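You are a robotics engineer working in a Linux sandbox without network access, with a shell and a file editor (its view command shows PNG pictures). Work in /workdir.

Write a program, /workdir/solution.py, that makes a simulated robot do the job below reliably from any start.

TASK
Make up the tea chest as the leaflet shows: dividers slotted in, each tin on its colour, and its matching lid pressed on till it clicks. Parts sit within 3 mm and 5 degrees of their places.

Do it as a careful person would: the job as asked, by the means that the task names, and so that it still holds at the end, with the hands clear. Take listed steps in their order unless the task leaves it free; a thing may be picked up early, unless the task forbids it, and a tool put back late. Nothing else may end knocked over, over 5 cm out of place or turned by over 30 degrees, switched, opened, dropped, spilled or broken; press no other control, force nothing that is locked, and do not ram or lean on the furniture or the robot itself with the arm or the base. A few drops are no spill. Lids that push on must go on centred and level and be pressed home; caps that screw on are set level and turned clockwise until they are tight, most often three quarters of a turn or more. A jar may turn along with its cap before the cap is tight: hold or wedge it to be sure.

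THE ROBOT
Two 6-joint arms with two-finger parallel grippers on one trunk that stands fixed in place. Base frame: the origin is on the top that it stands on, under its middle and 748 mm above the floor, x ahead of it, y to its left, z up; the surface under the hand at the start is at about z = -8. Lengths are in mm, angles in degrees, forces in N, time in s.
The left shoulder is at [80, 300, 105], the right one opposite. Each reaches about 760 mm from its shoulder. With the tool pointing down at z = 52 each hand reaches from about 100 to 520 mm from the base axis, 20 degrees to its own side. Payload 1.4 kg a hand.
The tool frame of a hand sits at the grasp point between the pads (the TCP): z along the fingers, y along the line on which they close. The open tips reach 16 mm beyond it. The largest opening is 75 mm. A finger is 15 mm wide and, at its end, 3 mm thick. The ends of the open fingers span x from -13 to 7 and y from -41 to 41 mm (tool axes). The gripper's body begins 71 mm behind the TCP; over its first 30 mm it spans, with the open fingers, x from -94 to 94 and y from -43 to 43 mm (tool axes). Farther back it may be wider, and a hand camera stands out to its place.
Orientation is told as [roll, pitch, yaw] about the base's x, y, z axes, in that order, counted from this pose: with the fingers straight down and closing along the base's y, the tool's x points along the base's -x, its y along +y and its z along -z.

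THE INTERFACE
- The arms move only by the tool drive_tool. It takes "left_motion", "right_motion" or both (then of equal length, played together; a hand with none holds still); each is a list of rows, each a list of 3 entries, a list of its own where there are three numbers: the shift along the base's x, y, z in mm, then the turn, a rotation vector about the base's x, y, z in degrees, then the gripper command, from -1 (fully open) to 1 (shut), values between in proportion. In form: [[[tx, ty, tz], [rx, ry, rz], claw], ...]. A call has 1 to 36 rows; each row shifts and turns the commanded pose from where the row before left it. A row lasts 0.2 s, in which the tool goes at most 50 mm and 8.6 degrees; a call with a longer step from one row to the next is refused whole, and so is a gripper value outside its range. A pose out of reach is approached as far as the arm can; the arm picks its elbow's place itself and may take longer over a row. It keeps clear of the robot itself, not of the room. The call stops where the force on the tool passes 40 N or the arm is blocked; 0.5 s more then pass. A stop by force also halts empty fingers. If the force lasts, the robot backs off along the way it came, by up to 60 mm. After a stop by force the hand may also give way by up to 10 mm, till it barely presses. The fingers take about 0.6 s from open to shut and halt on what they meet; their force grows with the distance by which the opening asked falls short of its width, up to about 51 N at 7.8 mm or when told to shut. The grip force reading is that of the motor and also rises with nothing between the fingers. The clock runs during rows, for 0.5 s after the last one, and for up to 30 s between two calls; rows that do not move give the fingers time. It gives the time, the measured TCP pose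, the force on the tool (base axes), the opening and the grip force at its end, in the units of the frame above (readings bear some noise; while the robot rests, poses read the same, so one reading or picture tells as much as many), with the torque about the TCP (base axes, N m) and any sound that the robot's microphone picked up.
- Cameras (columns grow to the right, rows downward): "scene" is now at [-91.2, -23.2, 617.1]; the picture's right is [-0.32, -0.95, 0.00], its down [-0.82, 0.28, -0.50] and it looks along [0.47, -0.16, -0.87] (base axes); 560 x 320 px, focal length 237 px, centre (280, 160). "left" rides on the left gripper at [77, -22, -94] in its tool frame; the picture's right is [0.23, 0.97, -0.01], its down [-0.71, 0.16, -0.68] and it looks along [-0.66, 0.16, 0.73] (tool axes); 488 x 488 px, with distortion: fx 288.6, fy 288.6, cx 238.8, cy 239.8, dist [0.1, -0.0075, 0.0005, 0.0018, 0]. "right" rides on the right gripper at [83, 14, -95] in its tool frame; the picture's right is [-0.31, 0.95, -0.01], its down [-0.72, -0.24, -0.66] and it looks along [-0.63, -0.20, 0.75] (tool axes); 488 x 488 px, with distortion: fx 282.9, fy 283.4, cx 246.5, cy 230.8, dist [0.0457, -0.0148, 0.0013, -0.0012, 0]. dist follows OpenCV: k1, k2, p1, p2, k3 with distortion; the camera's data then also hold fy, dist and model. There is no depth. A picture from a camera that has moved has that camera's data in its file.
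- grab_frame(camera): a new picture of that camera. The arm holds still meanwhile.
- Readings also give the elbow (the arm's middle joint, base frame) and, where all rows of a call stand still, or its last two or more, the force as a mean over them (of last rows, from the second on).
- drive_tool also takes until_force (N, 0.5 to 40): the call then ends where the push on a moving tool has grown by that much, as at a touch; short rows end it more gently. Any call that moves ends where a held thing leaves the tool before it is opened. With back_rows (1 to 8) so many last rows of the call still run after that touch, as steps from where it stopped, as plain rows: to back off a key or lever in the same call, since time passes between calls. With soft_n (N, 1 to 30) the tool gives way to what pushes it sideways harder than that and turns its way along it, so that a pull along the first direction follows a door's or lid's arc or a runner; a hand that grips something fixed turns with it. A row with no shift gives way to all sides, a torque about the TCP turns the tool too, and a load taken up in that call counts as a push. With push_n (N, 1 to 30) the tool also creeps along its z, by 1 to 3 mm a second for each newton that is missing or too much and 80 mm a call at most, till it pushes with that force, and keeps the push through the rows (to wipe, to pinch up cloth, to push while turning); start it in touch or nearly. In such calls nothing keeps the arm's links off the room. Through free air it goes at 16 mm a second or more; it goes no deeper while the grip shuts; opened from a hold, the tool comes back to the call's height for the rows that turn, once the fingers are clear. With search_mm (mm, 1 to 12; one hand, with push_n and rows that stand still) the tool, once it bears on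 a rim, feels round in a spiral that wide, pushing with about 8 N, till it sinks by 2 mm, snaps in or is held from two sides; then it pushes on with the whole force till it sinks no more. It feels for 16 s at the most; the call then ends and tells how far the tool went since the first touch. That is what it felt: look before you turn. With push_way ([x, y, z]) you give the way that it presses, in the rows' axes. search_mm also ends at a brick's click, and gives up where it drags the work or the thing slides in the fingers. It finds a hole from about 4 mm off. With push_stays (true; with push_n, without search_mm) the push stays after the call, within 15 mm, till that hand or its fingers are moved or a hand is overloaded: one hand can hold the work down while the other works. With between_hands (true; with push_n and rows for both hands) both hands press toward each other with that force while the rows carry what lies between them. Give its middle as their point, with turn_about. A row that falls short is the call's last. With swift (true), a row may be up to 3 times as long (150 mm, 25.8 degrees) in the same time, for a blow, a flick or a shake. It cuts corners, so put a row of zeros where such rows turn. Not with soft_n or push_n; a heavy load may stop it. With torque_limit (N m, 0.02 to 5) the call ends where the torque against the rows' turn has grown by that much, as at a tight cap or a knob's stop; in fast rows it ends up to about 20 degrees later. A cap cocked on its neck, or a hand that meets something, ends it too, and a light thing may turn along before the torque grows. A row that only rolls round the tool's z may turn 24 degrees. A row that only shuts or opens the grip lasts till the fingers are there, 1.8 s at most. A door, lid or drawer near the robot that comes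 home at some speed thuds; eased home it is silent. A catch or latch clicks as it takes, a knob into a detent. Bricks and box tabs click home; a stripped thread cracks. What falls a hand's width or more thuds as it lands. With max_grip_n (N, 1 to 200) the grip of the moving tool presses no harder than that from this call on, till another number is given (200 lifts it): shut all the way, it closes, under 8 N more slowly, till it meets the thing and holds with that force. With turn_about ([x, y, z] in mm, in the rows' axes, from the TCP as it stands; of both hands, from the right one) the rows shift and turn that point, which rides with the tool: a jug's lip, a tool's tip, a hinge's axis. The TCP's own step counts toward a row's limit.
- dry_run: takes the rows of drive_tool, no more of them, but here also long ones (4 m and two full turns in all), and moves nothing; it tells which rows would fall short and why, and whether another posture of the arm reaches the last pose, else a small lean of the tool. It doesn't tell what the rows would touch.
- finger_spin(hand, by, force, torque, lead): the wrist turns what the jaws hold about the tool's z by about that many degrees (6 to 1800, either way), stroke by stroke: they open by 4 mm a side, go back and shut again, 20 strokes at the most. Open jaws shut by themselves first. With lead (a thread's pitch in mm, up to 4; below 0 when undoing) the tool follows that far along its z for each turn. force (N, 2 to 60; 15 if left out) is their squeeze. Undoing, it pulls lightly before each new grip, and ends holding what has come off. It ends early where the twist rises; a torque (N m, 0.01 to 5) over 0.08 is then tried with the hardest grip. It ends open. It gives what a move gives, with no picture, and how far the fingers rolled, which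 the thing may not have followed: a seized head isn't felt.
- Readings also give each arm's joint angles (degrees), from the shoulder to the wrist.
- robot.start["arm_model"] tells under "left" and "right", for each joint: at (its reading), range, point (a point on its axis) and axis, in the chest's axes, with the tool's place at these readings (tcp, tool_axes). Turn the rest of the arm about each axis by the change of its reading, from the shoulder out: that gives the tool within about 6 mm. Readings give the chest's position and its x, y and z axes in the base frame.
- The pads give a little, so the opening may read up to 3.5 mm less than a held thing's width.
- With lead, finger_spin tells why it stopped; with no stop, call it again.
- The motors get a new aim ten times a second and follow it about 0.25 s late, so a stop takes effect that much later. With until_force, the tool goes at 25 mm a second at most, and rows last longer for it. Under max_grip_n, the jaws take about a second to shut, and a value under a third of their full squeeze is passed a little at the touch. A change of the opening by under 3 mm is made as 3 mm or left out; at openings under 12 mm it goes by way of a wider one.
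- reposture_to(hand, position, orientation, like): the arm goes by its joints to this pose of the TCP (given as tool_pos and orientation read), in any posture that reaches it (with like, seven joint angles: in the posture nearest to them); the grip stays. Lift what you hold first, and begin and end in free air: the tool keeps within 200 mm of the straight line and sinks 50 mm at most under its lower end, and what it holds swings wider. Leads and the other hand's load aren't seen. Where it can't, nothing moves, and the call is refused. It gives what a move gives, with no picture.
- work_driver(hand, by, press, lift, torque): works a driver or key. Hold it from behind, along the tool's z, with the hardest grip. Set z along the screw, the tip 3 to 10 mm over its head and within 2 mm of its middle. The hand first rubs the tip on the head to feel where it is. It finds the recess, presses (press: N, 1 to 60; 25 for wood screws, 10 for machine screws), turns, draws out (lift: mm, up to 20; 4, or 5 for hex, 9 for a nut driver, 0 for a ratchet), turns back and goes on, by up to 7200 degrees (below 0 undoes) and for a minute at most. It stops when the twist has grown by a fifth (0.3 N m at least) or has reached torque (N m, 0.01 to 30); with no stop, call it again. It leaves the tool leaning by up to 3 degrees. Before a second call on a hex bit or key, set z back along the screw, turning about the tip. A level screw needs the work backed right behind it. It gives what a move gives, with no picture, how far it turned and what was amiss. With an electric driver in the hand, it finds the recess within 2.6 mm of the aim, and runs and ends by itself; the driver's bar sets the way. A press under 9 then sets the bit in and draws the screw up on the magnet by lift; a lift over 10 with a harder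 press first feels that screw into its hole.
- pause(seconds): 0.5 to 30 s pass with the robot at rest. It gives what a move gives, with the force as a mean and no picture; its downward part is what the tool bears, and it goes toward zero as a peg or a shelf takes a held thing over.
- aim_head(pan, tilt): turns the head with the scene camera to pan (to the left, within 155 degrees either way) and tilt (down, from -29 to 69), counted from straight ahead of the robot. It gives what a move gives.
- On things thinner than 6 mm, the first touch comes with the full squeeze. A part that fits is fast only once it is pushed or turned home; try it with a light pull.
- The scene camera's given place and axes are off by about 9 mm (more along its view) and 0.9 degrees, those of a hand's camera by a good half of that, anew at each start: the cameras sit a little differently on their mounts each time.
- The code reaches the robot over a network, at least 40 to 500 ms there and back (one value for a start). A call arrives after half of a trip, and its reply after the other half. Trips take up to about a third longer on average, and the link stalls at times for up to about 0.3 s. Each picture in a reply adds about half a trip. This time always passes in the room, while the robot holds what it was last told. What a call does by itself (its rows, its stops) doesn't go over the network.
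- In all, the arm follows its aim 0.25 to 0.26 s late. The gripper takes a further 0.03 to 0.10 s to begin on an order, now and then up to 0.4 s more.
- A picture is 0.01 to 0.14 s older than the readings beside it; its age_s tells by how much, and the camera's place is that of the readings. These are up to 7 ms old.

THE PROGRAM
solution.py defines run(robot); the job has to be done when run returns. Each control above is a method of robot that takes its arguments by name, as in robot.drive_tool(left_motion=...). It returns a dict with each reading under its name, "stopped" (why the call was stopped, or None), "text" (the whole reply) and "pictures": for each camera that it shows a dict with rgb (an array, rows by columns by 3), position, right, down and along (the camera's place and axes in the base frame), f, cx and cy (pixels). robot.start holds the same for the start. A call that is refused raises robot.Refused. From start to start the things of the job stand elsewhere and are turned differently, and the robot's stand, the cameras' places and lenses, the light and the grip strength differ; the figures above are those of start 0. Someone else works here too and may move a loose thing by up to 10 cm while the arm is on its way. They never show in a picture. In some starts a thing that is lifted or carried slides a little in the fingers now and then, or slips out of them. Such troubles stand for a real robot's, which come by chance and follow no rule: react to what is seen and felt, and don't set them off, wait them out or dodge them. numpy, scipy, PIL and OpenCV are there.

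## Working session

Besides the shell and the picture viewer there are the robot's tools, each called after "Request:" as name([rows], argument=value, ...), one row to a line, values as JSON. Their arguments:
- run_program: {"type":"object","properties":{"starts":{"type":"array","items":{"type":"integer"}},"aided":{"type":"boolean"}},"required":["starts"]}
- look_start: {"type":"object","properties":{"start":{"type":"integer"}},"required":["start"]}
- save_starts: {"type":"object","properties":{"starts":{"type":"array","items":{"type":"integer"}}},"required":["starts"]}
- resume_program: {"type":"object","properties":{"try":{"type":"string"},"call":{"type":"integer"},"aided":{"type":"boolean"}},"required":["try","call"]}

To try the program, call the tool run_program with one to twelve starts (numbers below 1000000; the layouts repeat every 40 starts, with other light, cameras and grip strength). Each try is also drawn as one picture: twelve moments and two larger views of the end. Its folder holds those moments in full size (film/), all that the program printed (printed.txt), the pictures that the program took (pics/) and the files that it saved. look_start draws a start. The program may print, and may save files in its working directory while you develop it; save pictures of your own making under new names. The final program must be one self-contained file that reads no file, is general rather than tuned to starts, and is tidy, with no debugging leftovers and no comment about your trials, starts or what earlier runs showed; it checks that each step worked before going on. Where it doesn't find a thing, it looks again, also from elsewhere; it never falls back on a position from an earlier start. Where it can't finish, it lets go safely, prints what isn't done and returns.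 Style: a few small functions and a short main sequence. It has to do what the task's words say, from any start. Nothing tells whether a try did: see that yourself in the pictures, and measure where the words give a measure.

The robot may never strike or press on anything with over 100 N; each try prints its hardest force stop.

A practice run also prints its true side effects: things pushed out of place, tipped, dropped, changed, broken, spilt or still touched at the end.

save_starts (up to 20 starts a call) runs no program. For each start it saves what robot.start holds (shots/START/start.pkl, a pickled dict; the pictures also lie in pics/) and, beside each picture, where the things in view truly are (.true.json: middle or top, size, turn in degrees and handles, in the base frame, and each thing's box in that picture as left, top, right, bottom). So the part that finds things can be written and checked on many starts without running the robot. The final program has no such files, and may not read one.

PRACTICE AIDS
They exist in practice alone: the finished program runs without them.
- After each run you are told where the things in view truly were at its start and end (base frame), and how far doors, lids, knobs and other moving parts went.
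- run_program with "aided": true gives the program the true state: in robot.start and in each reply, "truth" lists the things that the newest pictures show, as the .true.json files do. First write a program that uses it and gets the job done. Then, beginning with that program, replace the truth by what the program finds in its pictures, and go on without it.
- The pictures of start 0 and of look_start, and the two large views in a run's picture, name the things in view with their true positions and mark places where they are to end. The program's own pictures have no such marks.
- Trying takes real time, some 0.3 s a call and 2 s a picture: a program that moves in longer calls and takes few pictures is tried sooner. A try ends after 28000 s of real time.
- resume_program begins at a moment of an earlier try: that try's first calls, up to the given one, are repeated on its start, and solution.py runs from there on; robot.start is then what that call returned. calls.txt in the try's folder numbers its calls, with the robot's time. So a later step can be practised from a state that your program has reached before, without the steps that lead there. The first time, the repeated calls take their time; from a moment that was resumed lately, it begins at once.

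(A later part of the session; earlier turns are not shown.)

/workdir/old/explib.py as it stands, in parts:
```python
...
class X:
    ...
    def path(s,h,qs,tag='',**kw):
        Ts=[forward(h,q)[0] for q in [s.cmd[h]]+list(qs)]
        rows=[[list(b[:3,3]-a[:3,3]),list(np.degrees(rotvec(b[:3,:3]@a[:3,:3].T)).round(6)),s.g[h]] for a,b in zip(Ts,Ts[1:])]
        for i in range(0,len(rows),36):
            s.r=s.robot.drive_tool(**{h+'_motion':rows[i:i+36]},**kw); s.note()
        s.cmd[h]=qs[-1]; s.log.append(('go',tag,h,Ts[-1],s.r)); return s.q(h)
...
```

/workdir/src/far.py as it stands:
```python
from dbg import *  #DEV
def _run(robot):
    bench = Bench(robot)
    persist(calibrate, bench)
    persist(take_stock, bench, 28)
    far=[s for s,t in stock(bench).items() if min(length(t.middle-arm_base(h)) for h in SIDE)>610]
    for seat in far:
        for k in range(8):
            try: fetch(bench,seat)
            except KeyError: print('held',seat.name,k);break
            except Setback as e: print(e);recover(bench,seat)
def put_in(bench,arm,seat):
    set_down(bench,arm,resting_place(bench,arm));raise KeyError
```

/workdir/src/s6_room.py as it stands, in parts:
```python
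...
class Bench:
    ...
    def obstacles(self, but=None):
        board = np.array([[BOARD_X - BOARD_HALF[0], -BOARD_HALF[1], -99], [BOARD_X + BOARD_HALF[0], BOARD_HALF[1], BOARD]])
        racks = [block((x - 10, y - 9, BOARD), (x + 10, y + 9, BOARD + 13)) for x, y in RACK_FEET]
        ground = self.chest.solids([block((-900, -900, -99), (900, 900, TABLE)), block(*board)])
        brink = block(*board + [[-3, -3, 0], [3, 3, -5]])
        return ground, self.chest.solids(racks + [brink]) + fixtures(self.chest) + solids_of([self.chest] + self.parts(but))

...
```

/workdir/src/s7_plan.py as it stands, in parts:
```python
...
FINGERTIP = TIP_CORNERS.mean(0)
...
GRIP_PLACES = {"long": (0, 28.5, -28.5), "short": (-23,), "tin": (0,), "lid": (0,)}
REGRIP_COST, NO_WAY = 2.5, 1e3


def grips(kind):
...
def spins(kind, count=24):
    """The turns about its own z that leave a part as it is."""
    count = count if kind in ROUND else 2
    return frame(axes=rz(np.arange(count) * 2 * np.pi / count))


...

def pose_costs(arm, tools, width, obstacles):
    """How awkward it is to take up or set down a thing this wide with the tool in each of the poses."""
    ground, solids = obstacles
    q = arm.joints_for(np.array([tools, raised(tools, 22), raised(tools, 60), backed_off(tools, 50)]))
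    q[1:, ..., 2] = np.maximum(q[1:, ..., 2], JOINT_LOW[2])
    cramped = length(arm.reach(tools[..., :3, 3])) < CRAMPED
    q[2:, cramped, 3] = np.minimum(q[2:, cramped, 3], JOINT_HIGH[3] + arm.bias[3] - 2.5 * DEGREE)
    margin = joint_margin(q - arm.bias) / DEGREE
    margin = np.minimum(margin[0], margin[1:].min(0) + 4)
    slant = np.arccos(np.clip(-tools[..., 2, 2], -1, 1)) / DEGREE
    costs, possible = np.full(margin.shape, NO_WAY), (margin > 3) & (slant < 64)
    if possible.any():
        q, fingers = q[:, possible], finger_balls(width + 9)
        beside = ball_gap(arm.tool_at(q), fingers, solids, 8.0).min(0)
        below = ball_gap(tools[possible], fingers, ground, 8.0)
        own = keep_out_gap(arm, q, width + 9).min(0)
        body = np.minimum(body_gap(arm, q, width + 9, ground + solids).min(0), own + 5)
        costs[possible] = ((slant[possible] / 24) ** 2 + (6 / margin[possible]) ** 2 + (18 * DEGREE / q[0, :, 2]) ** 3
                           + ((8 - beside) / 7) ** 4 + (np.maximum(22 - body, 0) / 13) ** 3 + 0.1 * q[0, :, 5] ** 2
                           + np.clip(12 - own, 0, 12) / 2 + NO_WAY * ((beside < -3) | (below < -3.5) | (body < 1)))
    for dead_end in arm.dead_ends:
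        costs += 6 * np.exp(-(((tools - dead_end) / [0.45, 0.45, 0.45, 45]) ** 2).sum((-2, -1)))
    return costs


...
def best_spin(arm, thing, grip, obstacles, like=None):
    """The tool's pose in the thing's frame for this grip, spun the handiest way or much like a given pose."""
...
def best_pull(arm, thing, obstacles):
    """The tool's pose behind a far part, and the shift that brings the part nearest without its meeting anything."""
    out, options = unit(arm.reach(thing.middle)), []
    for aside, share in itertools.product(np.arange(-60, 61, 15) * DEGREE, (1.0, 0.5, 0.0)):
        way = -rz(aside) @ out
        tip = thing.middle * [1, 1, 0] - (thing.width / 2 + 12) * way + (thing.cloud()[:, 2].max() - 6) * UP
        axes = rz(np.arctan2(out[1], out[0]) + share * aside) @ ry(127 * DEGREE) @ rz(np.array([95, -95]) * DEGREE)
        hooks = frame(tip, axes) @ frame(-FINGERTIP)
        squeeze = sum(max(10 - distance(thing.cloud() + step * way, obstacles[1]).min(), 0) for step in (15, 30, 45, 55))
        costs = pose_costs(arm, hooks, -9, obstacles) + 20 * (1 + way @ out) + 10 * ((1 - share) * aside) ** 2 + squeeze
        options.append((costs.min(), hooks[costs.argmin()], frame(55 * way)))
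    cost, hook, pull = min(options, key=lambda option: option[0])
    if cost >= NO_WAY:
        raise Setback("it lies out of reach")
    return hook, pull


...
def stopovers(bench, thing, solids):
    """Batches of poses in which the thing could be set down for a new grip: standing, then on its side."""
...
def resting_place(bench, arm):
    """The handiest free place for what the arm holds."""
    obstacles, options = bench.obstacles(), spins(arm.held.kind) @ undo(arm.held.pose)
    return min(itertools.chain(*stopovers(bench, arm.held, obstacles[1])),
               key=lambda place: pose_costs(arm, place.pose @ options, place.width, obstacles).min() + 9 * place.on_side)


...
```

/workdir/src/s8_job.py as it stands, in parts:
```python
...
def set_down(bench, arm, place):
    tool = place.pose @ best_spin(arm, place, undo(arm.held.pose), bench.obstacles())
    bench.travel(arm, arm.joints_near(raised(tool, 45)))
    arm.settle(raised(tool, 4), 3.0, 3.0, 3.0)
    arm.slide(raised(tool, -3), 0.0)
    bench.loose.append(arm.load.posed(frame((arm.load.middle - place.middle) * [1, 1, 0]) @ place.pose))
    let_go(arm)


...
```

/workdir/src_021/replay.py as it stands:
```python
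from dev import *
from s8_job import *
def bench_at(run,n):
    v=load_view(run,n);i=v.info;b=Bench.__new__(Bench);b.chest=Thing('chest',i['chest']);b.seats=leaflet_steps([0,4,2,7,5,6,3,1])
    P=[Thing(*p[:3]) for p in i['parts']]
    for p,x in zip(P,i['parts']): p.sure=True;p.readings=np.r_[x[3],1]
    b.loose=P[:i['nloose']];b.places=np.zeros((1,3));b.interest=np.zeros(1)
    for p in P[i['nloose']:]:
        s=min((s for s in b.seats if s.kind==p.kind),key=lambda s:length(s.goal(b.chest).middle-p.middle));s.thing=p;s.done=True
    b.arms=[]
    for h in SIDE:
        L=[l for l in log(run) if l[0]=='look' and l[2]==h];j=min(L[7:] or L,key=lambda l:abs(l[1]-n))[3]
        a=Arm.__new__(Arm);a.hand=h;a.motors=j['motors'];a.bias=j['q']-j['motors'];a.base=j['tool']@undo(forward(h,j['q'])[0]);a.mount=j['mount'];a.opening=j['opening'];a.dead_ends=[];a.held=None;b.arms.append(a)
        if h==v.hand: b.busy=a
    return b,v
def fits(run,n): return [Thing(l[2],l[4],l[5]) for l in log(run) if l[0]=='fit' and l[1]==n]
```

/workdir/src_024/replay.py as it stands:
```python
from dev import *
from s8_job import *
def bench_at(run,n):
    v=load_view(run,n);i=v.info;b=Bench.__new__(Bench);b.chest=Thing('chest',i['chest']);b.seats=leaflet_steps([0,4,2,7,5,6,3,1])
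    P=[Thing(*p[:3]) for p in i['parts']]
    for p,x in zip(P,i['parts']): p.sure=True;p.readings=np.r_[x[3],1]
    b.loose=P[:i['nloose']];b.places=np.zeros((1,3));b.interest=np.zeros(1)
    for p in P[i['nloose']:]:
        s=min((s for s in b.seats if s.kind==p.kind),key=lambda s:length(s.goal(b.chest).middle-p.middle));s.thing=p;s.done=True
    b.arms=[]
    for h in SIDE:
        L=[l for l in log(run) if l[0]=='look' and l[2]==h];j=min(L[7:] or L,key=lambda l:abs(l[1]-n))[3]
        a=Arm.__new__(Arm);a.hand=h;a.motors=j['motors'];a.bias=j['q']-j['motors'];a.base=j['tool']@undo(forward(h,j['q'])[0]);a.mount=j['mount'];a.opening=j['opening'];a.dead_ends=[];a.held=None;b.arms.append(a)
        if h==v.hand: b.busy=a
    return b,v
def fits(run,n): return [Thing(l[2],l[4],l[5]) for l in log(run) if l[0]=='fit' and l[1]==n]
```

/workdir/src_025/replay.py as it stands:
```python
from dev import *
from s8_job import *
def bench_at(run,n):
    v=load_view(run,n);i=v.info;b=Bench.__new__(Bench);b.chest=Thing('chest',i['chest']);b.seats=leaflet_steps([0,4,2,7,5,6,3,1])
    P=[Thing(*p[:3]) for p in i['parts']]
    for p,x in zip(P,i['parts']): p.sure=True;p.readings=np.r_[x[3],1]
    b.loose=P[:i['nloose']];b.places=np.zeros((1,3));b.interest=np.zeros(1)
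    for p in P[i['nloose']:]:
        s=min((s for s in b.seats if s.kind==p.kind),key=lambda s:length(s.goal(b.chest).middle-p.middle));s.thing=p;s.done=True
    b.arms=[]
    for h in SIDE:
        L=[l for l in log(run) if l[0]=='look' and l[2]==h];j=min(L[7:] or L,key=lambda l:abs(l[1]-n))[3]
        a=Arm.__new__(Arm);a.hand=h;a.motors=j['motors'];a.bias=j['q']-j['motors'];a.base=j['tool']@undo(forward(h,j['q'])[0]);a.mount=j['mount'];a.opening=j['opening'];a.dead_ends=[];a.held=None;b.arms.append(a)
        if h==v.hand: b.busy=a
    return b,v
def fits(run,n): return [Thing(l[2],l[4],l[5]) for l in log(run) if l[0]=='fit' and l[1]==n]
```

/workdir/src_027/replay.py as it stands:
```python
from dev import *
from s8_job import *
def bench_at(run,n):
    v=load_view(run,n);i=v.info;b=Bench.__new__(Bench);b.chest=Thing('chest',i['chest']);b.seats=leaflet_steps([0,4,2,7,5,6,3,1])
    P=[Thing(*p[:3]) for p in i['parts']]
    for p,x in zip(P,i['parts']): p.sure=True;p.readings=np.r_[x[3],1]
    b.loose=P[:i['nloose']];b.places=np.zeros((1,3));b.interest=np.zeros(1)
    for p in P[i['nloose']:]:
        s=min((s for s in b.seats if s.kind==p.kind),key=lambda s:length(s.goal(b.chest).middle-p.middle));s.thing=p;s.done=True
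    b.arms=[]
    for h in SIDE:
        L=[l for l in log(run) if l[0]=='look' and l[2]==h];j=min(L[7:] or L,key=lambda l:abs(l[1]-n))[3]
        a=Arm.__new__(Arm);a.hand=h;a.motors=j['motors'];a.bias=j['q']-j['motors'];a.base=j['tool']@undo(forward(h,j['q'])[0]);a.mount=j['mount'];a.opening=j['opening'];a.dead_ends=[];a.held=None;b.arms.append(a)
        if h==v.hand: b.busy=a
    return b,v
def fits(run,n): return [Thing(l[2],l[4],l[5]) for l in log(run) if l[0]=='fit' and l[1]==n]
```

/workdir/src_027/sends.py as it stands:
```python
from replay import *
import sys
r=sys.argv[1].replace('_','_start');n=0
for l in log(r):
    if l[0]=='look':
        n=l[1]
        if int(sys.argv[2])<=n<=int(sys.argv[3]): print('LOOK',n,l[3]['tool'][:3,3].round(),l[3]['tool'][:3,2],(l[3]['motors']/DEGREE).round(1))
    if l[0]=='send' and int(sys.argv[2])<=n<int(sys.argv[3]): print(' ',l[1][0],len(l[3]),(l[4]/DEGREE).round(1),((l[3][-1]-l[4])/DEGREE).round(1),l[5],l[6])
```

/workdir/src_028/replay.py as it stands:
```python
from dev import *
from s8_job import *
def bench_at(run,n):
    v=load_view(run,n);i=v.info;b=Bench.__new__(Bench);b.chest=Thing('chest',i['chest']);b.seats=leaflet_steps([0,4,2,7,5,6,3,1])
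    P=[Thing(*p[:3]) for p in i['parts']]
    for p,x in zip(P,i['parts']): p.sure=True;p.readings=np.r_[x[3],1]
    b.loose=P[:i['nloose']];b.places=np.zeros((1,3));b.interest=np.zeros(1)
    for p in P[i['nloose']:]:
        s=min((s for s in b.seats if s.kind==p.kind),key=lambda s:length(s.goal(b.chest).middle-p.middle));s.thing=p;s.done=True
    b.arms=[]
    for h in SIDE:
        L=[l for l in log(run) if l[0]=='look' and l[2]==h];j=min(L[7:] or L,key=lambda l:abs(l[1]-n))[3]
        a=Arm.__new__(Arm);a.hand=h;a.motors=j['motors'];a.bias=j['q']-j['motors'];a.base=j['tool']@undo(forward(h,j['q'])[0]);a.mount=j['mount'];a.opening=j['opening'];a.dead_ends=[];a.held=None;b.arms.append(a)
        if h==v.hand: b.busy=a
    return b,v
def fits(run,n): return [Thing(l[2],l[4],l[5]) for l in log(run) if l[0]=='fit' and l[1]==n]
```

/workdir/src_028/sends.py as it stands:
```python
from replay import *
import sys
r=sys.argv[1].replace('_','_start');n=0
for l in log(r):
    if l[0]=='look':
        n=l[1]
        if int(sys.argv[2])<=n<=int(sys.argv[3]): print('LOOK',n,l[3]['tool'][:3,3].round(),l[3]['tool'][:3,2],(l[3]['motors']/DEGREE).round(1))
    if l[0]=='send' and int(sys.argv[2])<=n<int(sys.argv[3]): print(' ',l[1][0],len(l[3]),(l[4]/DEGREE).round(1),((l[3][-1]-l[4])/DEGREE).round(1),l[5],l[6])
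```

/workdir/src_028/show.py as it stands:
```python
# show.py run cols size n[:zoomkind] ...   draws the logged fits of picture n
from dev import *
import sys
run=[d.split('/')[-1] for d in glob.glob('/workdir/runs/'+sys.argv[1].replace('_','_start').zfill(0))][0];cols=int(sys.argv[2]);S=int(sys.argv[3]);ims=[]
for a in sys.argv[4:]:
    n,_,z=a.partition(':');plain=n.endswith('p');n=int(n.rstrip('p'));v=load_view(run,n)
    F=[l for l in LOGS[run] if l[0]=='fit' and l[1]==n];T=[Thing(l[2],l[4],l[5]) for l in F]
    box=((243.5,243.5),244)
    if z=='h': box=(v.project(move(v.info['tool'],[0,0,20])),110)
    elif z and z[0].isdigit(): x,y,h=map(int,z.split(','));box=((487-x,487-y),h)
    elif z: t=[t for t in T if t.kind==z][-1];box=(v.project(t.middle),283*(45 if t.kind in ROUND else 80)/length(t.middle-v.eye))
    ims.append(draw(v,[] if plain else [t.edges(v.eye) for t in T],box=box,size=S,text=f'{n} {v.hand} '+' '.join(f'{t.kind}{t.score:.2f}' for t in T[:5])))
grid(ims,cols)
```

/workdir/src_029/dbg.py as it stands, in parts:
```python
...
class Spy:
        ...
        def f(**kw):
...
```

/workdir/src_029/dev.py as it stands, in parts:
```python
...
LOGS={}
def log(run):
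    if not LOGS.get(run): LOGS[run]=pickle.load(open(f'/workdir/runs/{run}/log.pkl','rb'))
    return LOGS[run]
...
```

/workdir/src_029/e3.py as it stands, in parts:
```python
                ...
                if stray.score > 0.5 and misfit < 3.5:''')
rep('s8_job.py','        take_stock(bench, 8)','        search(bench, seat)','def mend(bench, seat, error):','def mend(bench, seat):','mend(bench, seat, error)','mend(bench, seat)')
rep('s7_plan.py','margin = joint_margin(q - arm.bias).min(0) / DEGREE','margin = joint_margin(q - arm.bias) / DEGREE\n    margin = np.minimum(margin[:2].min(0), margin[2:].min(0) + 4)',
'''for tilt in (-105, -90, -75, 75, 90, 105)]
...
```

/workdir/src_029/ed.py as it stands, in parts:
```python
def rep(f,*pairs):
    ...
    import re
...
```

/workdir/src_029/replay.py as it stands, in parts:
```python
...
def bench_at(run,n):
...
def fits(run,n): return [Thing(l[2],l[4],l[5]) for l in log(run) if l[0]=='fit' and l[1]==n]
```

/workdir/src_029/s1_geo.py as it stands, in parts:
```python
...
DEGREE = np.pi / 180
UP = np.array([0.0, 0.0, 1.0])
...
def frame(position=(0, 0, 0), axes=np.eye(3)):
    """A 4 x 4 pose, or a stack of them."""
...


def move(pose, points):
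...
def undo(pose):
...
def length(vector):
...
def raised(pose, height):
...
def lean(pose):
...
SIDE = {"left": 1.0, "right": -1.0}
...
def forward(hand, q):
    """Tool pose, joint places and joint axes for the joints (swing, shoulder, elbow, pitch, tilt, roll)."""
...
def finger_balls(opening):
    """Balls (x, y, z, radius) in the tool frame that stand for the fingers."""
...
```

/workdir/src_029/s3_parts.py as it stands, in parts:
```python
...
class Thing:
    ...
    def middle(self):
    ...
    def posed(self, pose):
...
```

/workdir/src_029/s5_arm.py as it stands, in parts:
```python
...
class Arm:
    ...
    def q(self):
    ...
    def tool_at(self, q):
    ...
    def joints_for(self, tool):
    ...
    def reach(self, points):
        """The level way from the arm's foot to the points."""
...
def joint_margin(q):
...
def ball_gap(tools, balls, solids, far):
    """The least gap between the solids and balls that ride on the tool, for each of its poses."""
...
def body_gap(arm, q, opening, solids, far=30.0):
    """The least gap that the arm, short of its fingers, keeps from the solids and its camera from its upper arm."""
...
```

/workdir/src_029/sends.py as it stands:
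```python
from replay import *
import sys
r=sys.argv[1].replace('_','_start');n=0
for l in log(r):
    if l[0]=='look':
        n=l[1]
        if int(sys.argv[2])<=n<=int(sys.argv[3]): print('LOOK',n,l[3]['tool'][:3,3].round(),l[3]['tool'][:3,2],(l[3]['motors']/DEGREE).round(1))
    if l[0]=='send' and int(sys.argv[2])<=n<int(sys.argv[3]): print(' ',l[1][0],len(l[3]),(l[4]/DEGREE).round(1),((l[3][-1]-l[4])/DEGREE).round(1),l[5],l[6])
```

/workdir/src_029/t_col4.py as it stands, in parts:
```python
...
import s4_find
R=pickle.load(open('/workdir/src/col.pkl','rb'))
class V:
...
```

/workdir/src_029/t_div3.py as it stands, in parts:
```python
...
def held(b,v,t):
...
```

Request:
run_program(starts=[21,61,101], aided=true)

```text
start 21: the program ran to its end; ended at 461 s after 195 calls; force stops 0; side effects: none; picture: runs/030_start21/film.png
truly, at the start (base frame, mm): long divider middle [349.0, -203.0, 21.0], turned 121.0 degrees; short divider middle [235.0, -106.0, 21.0], turned 121.0 degrees; short divider middle [307.0, -228.0, 21.0], turned 121.0 degrees; short divider middle [380.0, -350.0, 21.0], turned 121.0 degrees; black tea tin middle [326.0, 79.0, 31.0], turned 21.0 degrees; yellow tea tin middle [290.0, -41.0, 31.0], turned 36.0 degrees; blue tea tin middle [343.0, -20.0, 31.0], turned 81.0 degrees; red tea tin middle [95.0, -60.0, 12.0], turned 127.0 degrees; orange tea tin middle [351.0, 209.0, 31.0], turned 153.0 degrees; green tea tin middle [179.0, 173.0, 20.0], turned -11.0 degrees; white tea tin middle [172.0, -2.0, 31.0], turned 53.0 degrees; purple tea tin middle [269.0, 224.0, 20.0], turned 156.0 degrees; black tin lid middle [714.0, -493.0, -3.0], turned -28.0 degrees; yellow tin lid middle [501.0, -412.0,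 8.0], turned -39.0 degrees; blue tin lid middle [487.0, -597.0, -3.0], turned -147.0 degrees; red tin lid middle [569.0, -312.0, 8.0], turned 2.0 degrees
truly, at the end (base frame, mm): long divider middle [349.0, -203.0, 21.0], turned 121.0 degrees; short divider middle [235.0, -106.0, 21.0], turned 121.0 degrees; short divider middle [307.0, -228.0, 21.0], turned 121.0 degrees; short divider middle [380.0, -350.0, 21.0], turned 121.0 degrees; black tea tin middle [326.0, 79.0, 31.0], turned 21.0 degrees; yellow tea tin middle [290.0, -41.0, 31.0], turned 36.0 degrees; blue tea tin middle [343.0, -20.0, 31.0], turned 81.0 degrees; white tea tin middle [172.0, -2.0, 31.0], turned 53.0 degrees; black tin lid middle [290.0, -488.0, -3.0], turned -96.0 degrees; yellow tin lid middle [501.0, -412.0, 8.0], turned -39.0 degrees; blue tin lid middle [487.0, -597.0, -3.0], turned -147.0 degrees; red tin lid middle [569.0, -312.0, 8.0], turned 2.0 degrees; orange tin lid middle [313.0, -573.0, -3.0], turned 70.0 degrees; white tin lid middle [562.0, -545.0, 3.0], turned -47.0 degrees; tea chest work board middle [405.0, -169.0, 3.0], turned -59.0 degrees
held black lid 2
held purple lid 1
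held orange lid 1
calls 195 pics 47 real 459 cpu 56 clock 461.4 setbacks 0

start 61: the program ran to its end; ended at 539 s after 182 calls; force stops 0; side effects: wj lid is still touched; picture: runs/030_start61/film.png
truly, at the start (base frame, mm): long divider middle [349.0, -203.0, 21.0], turned 121.0 degrees; short divider middle [235.0, -106.0, 21.0], turned 121.0 degrees; short divider middle [307.0, -228.0, 21.0], turned 121.0 degrees; short divider middle [380.0, -350.0, 21.0], turned 121.0 degrees; black tea tin middle [326.0, 79.0, 31.0], turned 21.0 degrees; yellow tea tin middle [290.0, -41.0, 31.0], turned 36.0 degrees; blue tea tin middle [343.0, -20.0, 31.0], turned 81.0 degrees; red tea tin middle [95.0, -60.0, 12.0], turned 127.0 degrees; orange tea tin middle [351.0, 209.0, 31.0], turned 153.0 degrees; green tea tin middle [179.0, 173.0, 20.0], turned -11.0 degrees; white tea tin middle [172.0, -2.0, 31.0], turned 53.0 degrees; purple tea tin middle [269.0, 224.0, 20.0], turned 156.0 degrees; black tin lid middle [714.0, -493.0, -3.0], turned -28.0 degrees; yellow tin lid middle [501.0, -412.0, 8.0], turned -39.0 degrees; blue tin lid middle [487.0, -597.0, -3.0], turned -147.0 degrees; red tin lid middle [569.0, -312.0, 8.0], turned 2.0 degrees
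truly, at the end (base frame, mm): long divider middle [349.0, -202.0, 21.0], turned 121.0 degrees; short divider middle [235.0, -105.0, 21.0], turned 121.0 degrees; short divider middle [307.0, -227.0, 21.0], turned 121.0 degrees; short divider middle [380.0, -349.0, 21.0], turned 121.0 degrees; black tea tin middle [326.0, 79.0, 31.0], turned 21.0 degrees; yellow tea tin middle [290.0, -41.0, 31.0], turned 36.0 degrees; blue tea tin middle [343.0, -19.0, 31.0], turned 81.0 degrees; red tea tin middle [95.0, -60.0, 12.0], turned 127.0 degrees; green tea tin middle [179.0, 173.0, 20.0], turned -11.0 degrees; white tea tin middle [172.0, -2.0, 31.0], turned 53.0 degrees; purple tea tin middle [269.0, 224.0, 20.0], turned 156.0 degrees; green tin lid middle [322.0, -354.0, 7.0], turned -145.0 degrees; purple tin lid middle [58.0, 105.0, 161.0], turned -95.0 degrees
held black lid 5
there is no room for the hand
['run:2082', 'recover:1942', 'set_down:1686', 'travel:1164', 'glide:962', 'follow:951', 'send:925'] Setback('a pose was out of reach')
calls 182 pics 59 real 540 cpu 104 clock 539.4 setbacks 2

start 101: the program ran to its end; ended at 468 s after 176 calls; force stops 0; side effects: none; picture: runs/030_start101/film.png
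truly, at the start (base frame, mm): long divider middle [349.0, -203.0, 21.0], turned 121.0 degrees; short divider middle [235.0, -106.0, 21.0], turned 121.0 degrees; short divider middle [307.0, -228.0, 21.0], turned 121.0 degrees; short divider middle [380.0, -350.0, 21.0], turned 121.0 degrees; black tea tin middle [326.0, 79.0, 31.0], turned 21.0 degrees; yellow tea tin middle [290.0, -41.0, 31.0], turned 36.0 degrees; blue tea tin middle [343.0, -20.0, 31.0], turned 81.0 degrees; red tea tin middle [95.0, -60.0, 12.0], turned 127.0 degrees; orange tea tin middle [351.0, 209.0, 31.0], turned 153.0 degrees; green tea tin middle [179.0, 173.0, 20.0], turned -11.0 degrees; white tea tin middle [172.0, -2.0, 31.0], turned 53.0 degrees; purple tea tin middle [269.0, 224.0, 20.0], turned 156.0 degrees; black tin lid middle [714.0, -493.0, -3.0], turned -28.0 degrees; yellow tin lid middle [501.0, -412.0, 8.0], turned -39.0 degrees; blue tin lid middle [487.0, -597.0, -3.0], turned -147.0 degrees; red tin lid middle [569.0, -312.0, 8.0], turned 2.0 degrees
truly, at the end (base frame, mm): long divider middle [349.0, -203.0, 21.0], turned 121.0 degrees; short divider middle [235.0, -106.0, 21.0], turned 121.0 degrees; short divider middle [307.0, -228.0, 21.0], turned 121.0 degrees; short divider middle [380.0, -350.0, 21.0], turned 121.0 degrees; black tea tin middle [326.0, 79.0, 31.0], turned 21.0 degrees; yellow tea tin middle [290.0, -41.0, 31.0], turned 36.0 degrees; blue tea tin middle [343.0, -20.0, 31.0], turned 81.0 degrees; red tea tin middle [95.0, -60.0, 12.0], turned 127.0 degrees; white tea tin middle [172.0, -2.0, 31.0], turned 53.0 degrees; black tin lid middle [284.0, -523.0, -3.0], turned -30.0 degrees; yellow tin lid middle [501.0, -412.0, 8.0], turned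 -39.0 degrees; blue tin lid middle [487.0, -597.0, -3.0], turned -147.0 degrees; red tin lid middle [569.0, -312.0, 8.0], turned 2.0 degrees; orange tin lid middle [344.0, -501.0, -3.0], turned 84.0 degrees; green tin lid middle [322.0, -354.0, 7.0], turned -145.0 degrees; white tin lid middle [562.0, -545.0, 3.0], turned -47.0 degrees
there is no room for the hand
held black lid 4
held purple lid 1
held orange lid 1
calls 176 pics 44 real 451 cpu 53 clock 468.0 setbacks 1
```

```bash
cd /workdir/src; export OMP_NUM_THREADS=1; ../tools/ev.sh 030_61 22 70 "PLAN|SETB|lid \[|reach|stopp" | grep -v -E "STOCK|every row"; ../tools/ev.sh 030_101 20 36 "PLAN|SETB|fit lid"; cat > /tmp/t.py <<'E'
import sys;sys.path.insert(0,'/workdir/src')
from replay import *
for s in (21,61,101):
    o=[]
    for l in log(f'030_start{s}'):
        if l[0]=='truth':
            for t in l[1]:
                if t['name']=='black tin lid' and (not o or length(np.subtract(t['centre'],o[-1][1]))>2): o.append((l[2],np.round(t['centre']).tolist()))
    print(s,o[:8])
E
python /tmp/t.py; python sends.py 030_61 59 60 | tail -5
```

```text
[p25] scan right 21 19 + ['black lid [ 722 -495 -4] ln0 s0.87'] - []
[p43] PLAN draw black lid [ 721 -494 -5] ln1 s0.89
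[p45] scan right 20 19 + ['black lid [ 677 -493 -1] ln1 s0.82 m1.0'] - []
[p45] PLAN draw black lid [ 677 -493 -1] ln1 s0.82 m1.0
[p47] scan right 20 19 + ['black lid [ 655 -495 -1] ln1 s0.77'] - []
[p47] PLAN draw black lid [ 655 -495 -1] ln1 s0.77
[p49] scan right 20 19 + ['black lid [ 652 -497 -2] ln1 s0.82'] - []
[p49] PLAN draw black lid [ 652 -497 -2] ln1 s0.82
[p51] scan right 20 19 + ['black lid [ 646 -501 -2] ln1 s0.80'] - []
[p51] PLAN draw black lid [ 646 -501 -2] ln1 s0.80
[p53] scan right 20 19 + ['black lid [ 639 -504 -1] ln1 s0.81'] - []
[p53] PLAN black lid black lid [ 639 -504 -1] ln1 s0.81 right tilt 38 x 0
[p56] PLAN purple lid purple lid [ 694 -350 7] ln0 s0.89 right tilt 45 x 0 via purple lid [ 317 -431 -4] ln0 s0.89 1.6s
[p59] SETBACK there is no room for the hand
[p59] call 180 drive_tool ["right hand out of reach, approached as far as the arm can: row 12 (row 12: the arm would meet the robot's body; 
[p59] SETBACK a pose was out of reach
[p23] PLAN draw black lid [ 722 -494 -2] ln0 s0.88
[p24] fit lid 0.55 [-1.2 2.1 3.5 -0.3 -0.2 0.3]
[p24] fit lid 0.79 [-1.1 -1.1 1.1 -1.2 -0.1 0 ]
[p25] PLAN black lid black lid [ 678 -491 3] ln1 s0.80 m1.5 right tilt 45 x 0 via black lid [ 286 -523 -2] ln0 s0.80 m1.5 1.7s
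[p26] fit lid 0.87 [ 0.5 1.8 -0.6 0.2 -0.1 0.3]
[p26] SETBACK there is no room for the hand
[p26] PLAN draw black lid [ 679 -489 2] ln1 s0.85
[p27] fit lid 0.75 [-0.5 -0.5 0 0.2 0 -0.1]
[p27] fit lid 0.75 [-0.3 -0.4 0.1 2.2 -2.8 -0 ]
[p28] PLAN draw black lid [ 662 -495 -1] ln0 s0.75
[p29] fit lid 0.57 [-0.3 5.5 1.2 -0.4 -0 -0.2]
[p29] fit lid 0.68 [-2 3.4 3.1 -1.8 0.7 0 ]
[p30] PLAN black lid black lid [ 635 -509 2] ln2 s0.79 m1.0 right tilt 38 x 0
[p31] fit lid 0.61 [ 1.4 2 0 0.2 -0.1 -0.2]
[p31] fit lid 0.64 [ 1.3 2.1 0.1 1 -0.7 -0 ]
[p32] fit lid 0.55 [-0.3 -1.8 -0.2 -0.2 -0.3 1.1]
[p32] fit lid 0.56 [ 0.2 -2.3 -0.5 -0.4 -0.6 -0 ]
[p32] fit lid 0.57 [ 0.6 -0.6 -0.3 -0.3 -0.3 0 ]
[p33] fit lid 0.85 [-0.9 0.6 0.3 -0 -0 0 ]
[p33] PLAN purple lid purple lid [ 695 -348 8] ln0 s0.88 m1.3 right tilt 45 x 0 via purple lid [ 314 -448 -2] ln0 s0.88 m1.3 1.7s
[p34] fit lid 0.74 [-0.4 -1.6 3 -0.3 -0.3 0.1]
[p34] fit lid 0.87 [-1.3 -1.7 3.6 -0.6 -0.2 0 ]
[p35] fit lid 0.86 [ 0 0.7 -0.1 0.2 -0.1 0.3]
[p36] fit lid 0.85 [-0.2 -0.2 1 0 -0 0 ]
[p36] PLAN purple lid purple lid [ 316 -449 -2] ln0 s0.85 m1.6 right tilt 12 x 0
21 [(1, [714.0, -493.0, -3.0]), (29, [672.0, -492.0, -3.0]), (32, [665.0, -490.0, 35.0]), (33, [292.0, -489.0, -3.0]), (35, [293.0, -490.0, 46.0]), (46, [290.0, -488.0, -3.0])]
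61 [(1, [714.0, -493.0, -3.0]), (45, [672.0, -492.0, -3.0]), (47, [651.0, -495.0, -3.0]), (49, [646.0, -497.0, -3.0]), (51, [640.0, -501.0, -3.0]), (53, [634.0, -504.0, -3.0]), (56, [628.0, -502.0, 38.0])]
101 [(1, [714.0, -493.0, -3.0]), (25, [674.0, -489.0, -3.0]), (28, [656.0, -492.0, -3.0]), (30, [631.0, -506.0, -3.0]), (33, [631.0, -506.0, 33.0]), (37, [284.0, -523.0, -3.0])]
LOOK 59 [ 688. -349.   62.] [ 0.7   0.07 -0.71] [-5.4 60.3 23.4 54.3 -6.4 -9.9]
  r 13 [ -5.4  64.5   9.3  67.1  -6.5 -10. ] [ 0.3 -1.4 -0.6 -0.9  0.3  0.2] 43.7 [-3.8, -0.1, -3.8]
  r 73 [108.   29.   53.6  96.2  34.8 -61.2] [ 23.8   8.4  18.4 -14.8  10.8 -16.2] 43.7 [-0.6, -0.2, -1.4]
```

```bash
cd /workdir/src; export OMP_NUM_THREADS=1; cat > /tmp/t.py <<'E'
import sys;sys.path.insert(0,'/workdir/src')
from replay import *
R='030_start61';b,v=bench_at(R,59);a=b.busy;h=fits(R,59)[-1];a.held=h.posed(undo(a.tool)@h.pose);print([f.score for f in fits(R,59)],a.held.pose.round(2),v.info['held'][1].round(2))
ob=b.obstacles();opt=spins('lid',72)@undo(a.held.pose)
for pl in [h.posed(frame([317,-431,-10]))]+next(stopovers(b,a.held,ob[1])):
    T=pl.pose@opt;c=pose_costs(a,T,pl.width,ob);F=finger_balls(pl.width+9);q=a.joints_for(T)
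    print(pl.middle.round(),c.min().round(1),'below',ball_gap(T,F,ob[0],8.).max().round(1),'body',body_gap(a,q,pl.width+9,ob[0]+ob[1]).max().round(1),(joint_margin(q)/DEGREE).max().round())
p=resting_place(b,a);print(p.middle,lean(p.pose))
E
python /tmp/t.py; python show.py 030_61 4 320 44 46 48 49; sed -n '/^def finger_balls/,/^def link_balls/p' s1_geo.py; grep -n "FINGER" s1_geo.py | head
```

```text
[np.float64(0.8148398218385824)] [[-0.7  -0.06 -0.71  6.32]
 [-0.09  1.   -0.   -0.06]
 [ 0.71  0.06 -0.71 16.31]
 [ 0.    0.    0.    1.  ]] [[-0.7  -0.06 -0.71  7.4 ]
 [-0.09  1.    0.   -0.  ]
 [ 0.71  0.06 -0.71 17.  ]
 [ 0.    0.    0.    1.  ]]
[ 317. -431.   -4.] 1000.0 below 1.2 body 0.6 41.0
[-79.  85.  -4.] 1000.0 below 0.9 body 0.3 50.0
[-111.  138.   -4.] 1000.0 below 0.9 body 0.3 48.0
[  2. 119.  -4.] 1000.0 below 0.9 body -0.1 56.0
[ 317. -431.   -4.] 1000.0 below 0.9 body 0.3 42.0
[ 30. -96.  -4.] 1000.0 below 0.9 body 0.3 26.0
[288. 319.  -4.] 1000.0 below 0.9 body 0.3 13.0
[ 128. -139.   -4.] 1000.0 below 0.9 body 0.3 23.0
[ 249. -414.   -4.] 1000.0 below 0.9 body 0.3 29.0
[-78.93  85.13  11.77] 1.5707963267948963
def finger_balls(opening):
    """Balls (x, y, z, radius) in the tool frame that stand for the fingers."""
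    balls = []
    for z, count in ((14.4, 3), (8, 3), (0, 4), (-10, 4), (-22, 4), (-35, 4), (-50, 4)):
        back, thickness = (np.interp(-z, -FINGER[:, 0], FINGER[:, column]) for column in (1, 2))
        balls += [(x, side * (opening + thickness) / 2, z, thickness / 2) for side in (1, -1)
                  for x in np.linspace(back + thickness / 2, FINGER_FRONT - thickness / 2, count)]
    return np.array(balls)


def hand_balls(opening, camera):
    """Balls for the rest of the hand: finger carriages, body, camera and its bracket."""
    balls = [(x, side * (opening / 2 + 14), -71, 10) for x in (-3, -30, -56, -80) for side in (1, -1)]
    balls += [(x, y, -86, 16) for x in (-14, -44, -76) for y in (-34, 0, 34)]
    balls += [(-44, 0, z, 33) for z in (-110, -140, -170)]
    return np.array(balls + [(*camera, 20), (45, camera[1] / 2, -106, 12), (10, 0, -112, 12)])


def link_balls(hand, q):
141:# A finger from tip to root in the tool frame: z, x of its back edge, thickness. Its front is at FINGER_FRONT.
142:FINGER = np.array([[16, -4.9, 3.0], [-10.4, -29.8, 7.5], [-35, -50.7, 17.5], [-50, -65, 23.7], [-66, -95, 25]])
143:FINGER_FRONT = 6.3
200:        back, thickness = (np.interp(-z, -FINGER[:, 0], FINGER[:, column]) for column in (1, 2))
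202:                  for x in np.linspace(back + thickness / 2, FINGER_FRONT - thickness / 2, count)]
```

View /workdir/pics/m.png

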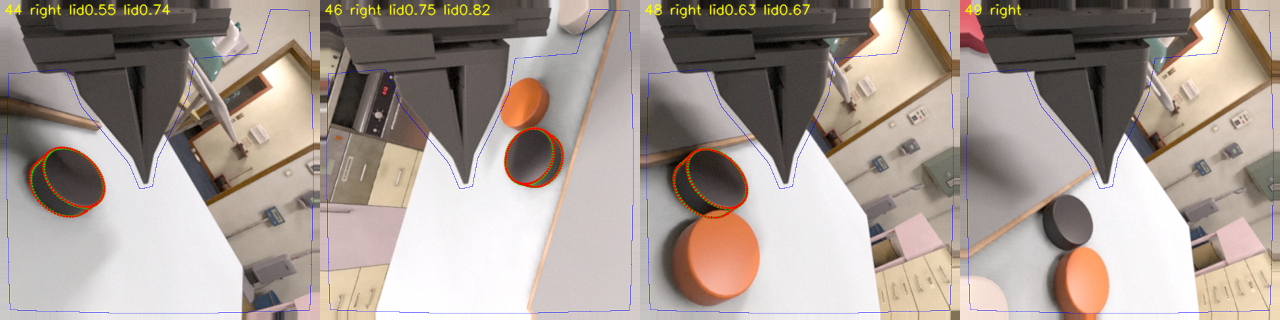

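```bash
cd /workdir/src; export OMP_NUM_THREADS=1; cat > /tmp/t.py <<'E'
import sys;sys.path.insert(0,'/workdir/src')
from replay import *
for R,N in (('030_start61',(44,46,48,50,52)),('030_start101',(24,27,29))):
    b,v=bench_at(R,N[0]);a=b.arms[1];n=0;o={}
    for l in log(R):
        if l[0]=='look': n=l[1]
        if l[0]=='send' and n in N: T=a.tool_at(l[4]+a.bias);o.setdefault(n,[]).append((move(T,FINGERTIP).round().tolist(),round(l[4][2]/DEGREE),l[6][2]))
    for n in N: print(R,n,fits(R,n)[-1].middle.round(),o[n][:2])
E
python /tmp/t.py
```

```text
030_start61 44 [ 720. -494.   -0.] [([754.0, -494.0, 3.0], 33, 0.7), ([705.0, -493.0, 5.0], 62, -0.3)]
030_start61 46 [ 677. -494.   -2.] [([711.0, -494.0, 3.0], 42, 0.5), ([663.0, -494.0, 8.0], 66, 0.0)]
030_start61 48 [ 655. -495.   -1.] [([689.0, -506.0, 3.0], 62, 0.8), ([642.0, -491.0, 7.0], 82, 0.4)]
030_start61 50 [ 650. -498.   -1.] [([684.0, -509.0, 3.0], 63, 0.4), ([637.0, -494.0, 7.0], 83, -0.2)]
030_start61 52 [ 644. -502.   -1.] [([677.0, -512.0, 3.0], 65, 0.6), ([631.0, -498.0, 7.0], 85, -0.4)]
030_start101 24 [ 720. -493.    3.] [([753.0, -494.0, 6.0], 34, 1.2), ([706.0, -490.0, 8.0], 62, 0.0)]
030_start101 27 [ 678. -490.    2.] [([713.0, -491.0, 5.0], 42, 0.8), ([664.0, -491.0, 9.0], 66, 0.0)]
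030_start101 29 [ 660. -492.    2.] [([692.0, -478.0, 4.0], 67, 1.0), ([649.0, -501.0, 9.0], 80, 0.4)]
```

```bash
cd /workdir/src; export OMP_NUM_THREADS=1; python - <<'E'
from ed import *
rep('s7_plan.py','frame(55 * way)','frame(55 * way - 4 * UP)',
'(margin > 3) & (slant < 64)','(margin > 3) & (slant < 64) & (SIDE[arm.hand] * q[0, ..., 0] > -POLE_SWING)',
'REGRIP_COST, NO_WAY = 2.5, 1e3\n','REGRIP_COST, NO_WAY = 2.5, 1e3\nPOLE_SWING = 100 * DEGREE  # An arm that swings this far inwards points at the head\'s pole.\n',
'pose_costs(arm, place.pose @ options,','pose_costs(arm, raised(place.pose, 4) @ options,')
rep('s8_job.py','best_spin(arm, place, undo(arm.held.pose)','best_spin(arm, place.posed(raised(place.pose, 4)), undo(arm.held.pose)')
E
grep -n "^SIDE\|^PARKING" s1_geo.py s[2-8]_*.py; python t_mock.py | tail -3; ../build.sh s[1-9]_*.py dbg.py; cat > /tmp/t.py <<'E'
import sys;sys.path.insert(0,'/workdir/src')
from replay import *
for d in sorted(glob.glob('/workdir/runs/02[5789]_start*')):
    R=d.split('/')[-1];m=max(-SIDE[l[1]]*l[4][0]/DEGREE for l in log(R) if l[0]=='send');LOGS.clear()
    if m>88: print(R,round(m),end='; ')
E
python /tmp/t.py
```

```text
s1_geo.py:135:SIDE = {"left": 1.0, "right": -1.0}
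tin centre ok
tin leave ok
tin inspect it is not in its seat
2105 ../solution.py
025_start34 126; 025_start6 94; 027_start41 91; 027_start44 99; 027_start48 90; 028_start95 90; 029_start101 111; 029_start104 90; 029_start107 94; 029_start114 89; 
```

```bash
cd /workdir/src; export OMP_NUM_THREADS=1; cat > /tmp/t.py <<'E'
import sys;sys.path.insert(0,'/workdir/src')
from replay import *
for R in ('025_start34','029_start101','027_start44'):
    n=0;seen=set()
    for l in log(R):
        if l[0]=='look': n=l[1]
        if l[0]=='send' and -SIDE[l[1]]*l[4][0]/DEGREE>96 and n not in seen:
            seen.add(n);T=forward(l[1],l[4])[0];print(R,n,l[1],(l[4]/DEGREE).round(),T[:3,3].round(),T[:3,2])
E
python /tmp/t.py; ../tools/ev.sh 029_101 0 160 "PLAN red tin|via [a-z]"; ../tools/ev.sh 025_34 0 200 "via [a-z]"
```

```text
025_start34 122 left [-119.  -15.  135.   60.  -52.   92.] [114.  71.  92.] [ 0.68 -0.38 -0.62]
029_start101 49 right [111. -31. 126.  69.  41.  67.] [  66. -101.   89.] [ 0.53  0.44 -0.73]
029_start101 50 right [106. -35. 136.  52.  38.  62.] [ 76. -90.  55.] [ 0.5   0.5  -0.71]
029_start101 51 right [106. -34. 136.  52.  38.  62.] [ 76. -90.  54.] [ 0.5   0.49 -0.71]
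027_start44 56 left [ -99.  -10.  113.   96.  -41. -101.] [110. 137.  91.] [ 0.68  0.14 -0.72]
[p49] PLAN red tin red tin [ 96 -61 10] ln88 s0.76 m1.6 right tilt -45 x 0
[p84] PLAN purple tin purple tin [273 229 22] ln1 s0.87 left tilt 0 x 0 via purple tin [ 86 -93 20] ln0 s0.87 0.7s
[p159] PLAN purple lid purple lid [ 697 -352 9] ln0 s0.92 m1.4 right tilt 45 x 0 via purple lid [ 286 -523 -3] ln0 s0.92 m1.4 1.5s
[p71] PLAN red tin red tin [332 426 15] ln90 s0.70 left tilt 52 x 0 via red tin [111 -54 23] ln0 s0.70 1.8s
[p119] PLAN white tin white tin [158 153 15] ln89 s0.68 left tilt -55 x 0 via white tin [112 64 23] ln0 s0.68 1.8s
[p177] PLAN black lid black lid [ 468 -215 10] ln0 s0.85 right tilt 6 x 0 via black lid [123 5 1] ln0 s0.85 0.9s
```

```bash
cd /workdir/src; export OMP_NUM_THREADS=1; python - <<'E'
from ed import *
rep('s7_plan.py',' & (SIDE[arm.hand] * q[0, ..., 0] > -POLE_SWING)',' & ~past_pole(arm, tools[..., :3, 3])',
'POLE_SWING = 100 * DEGREE  # An arm that swings this far inwards points at the head\'s pole.\n','',
'def pose_costs(','''def past_pole(arm, points):
    """Whether the arm would have to swing through the head's pole to get to the points."""
    to_points, to_pole = (-SIDE[arm.hand] * np.arctan2(way[..., 1], way[..., 0]) for way in (arm.reach(points), arm.reach(0 * UP)))
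    return (to_points > to_pole) & (length(arm.reach(points)) > 200)


def pose_costs(''')
E
cat > /tmp/t.py <<'E'
import sys;sys.path.insert(0,'/workdir/src')
from replay import *
R='030_start61';b,v=bench_at(R,59);a=b.busy;h=fits(R,59)[-1];a.held=h.posed(undo(a.tool)@h.pose)
p=resting_place(b,a);print(p.middle,lean(p.pose))
P=np.array([[-79,85,0],[76,-90,0],[114,71,0],[-79,-85,0],[400,0,0],[0,-600,0],[0,600,0.]])
print([past_pole(x,P) for x in b.arms])
E
python /tmp/t.py; python t_mock.py | tail -2; ../build.sh s[1-9]_*.py dbg.py
```

```text
[ 317.38 -431.19   -3.87] 2.1073424255447017e-08
[array([ True, False, False,  True, False, False, False]), array([ True, False, False,  True, False, False, False])]
tin leave ok
tin inspect it is not in its seat
2110 ../solution.py
```

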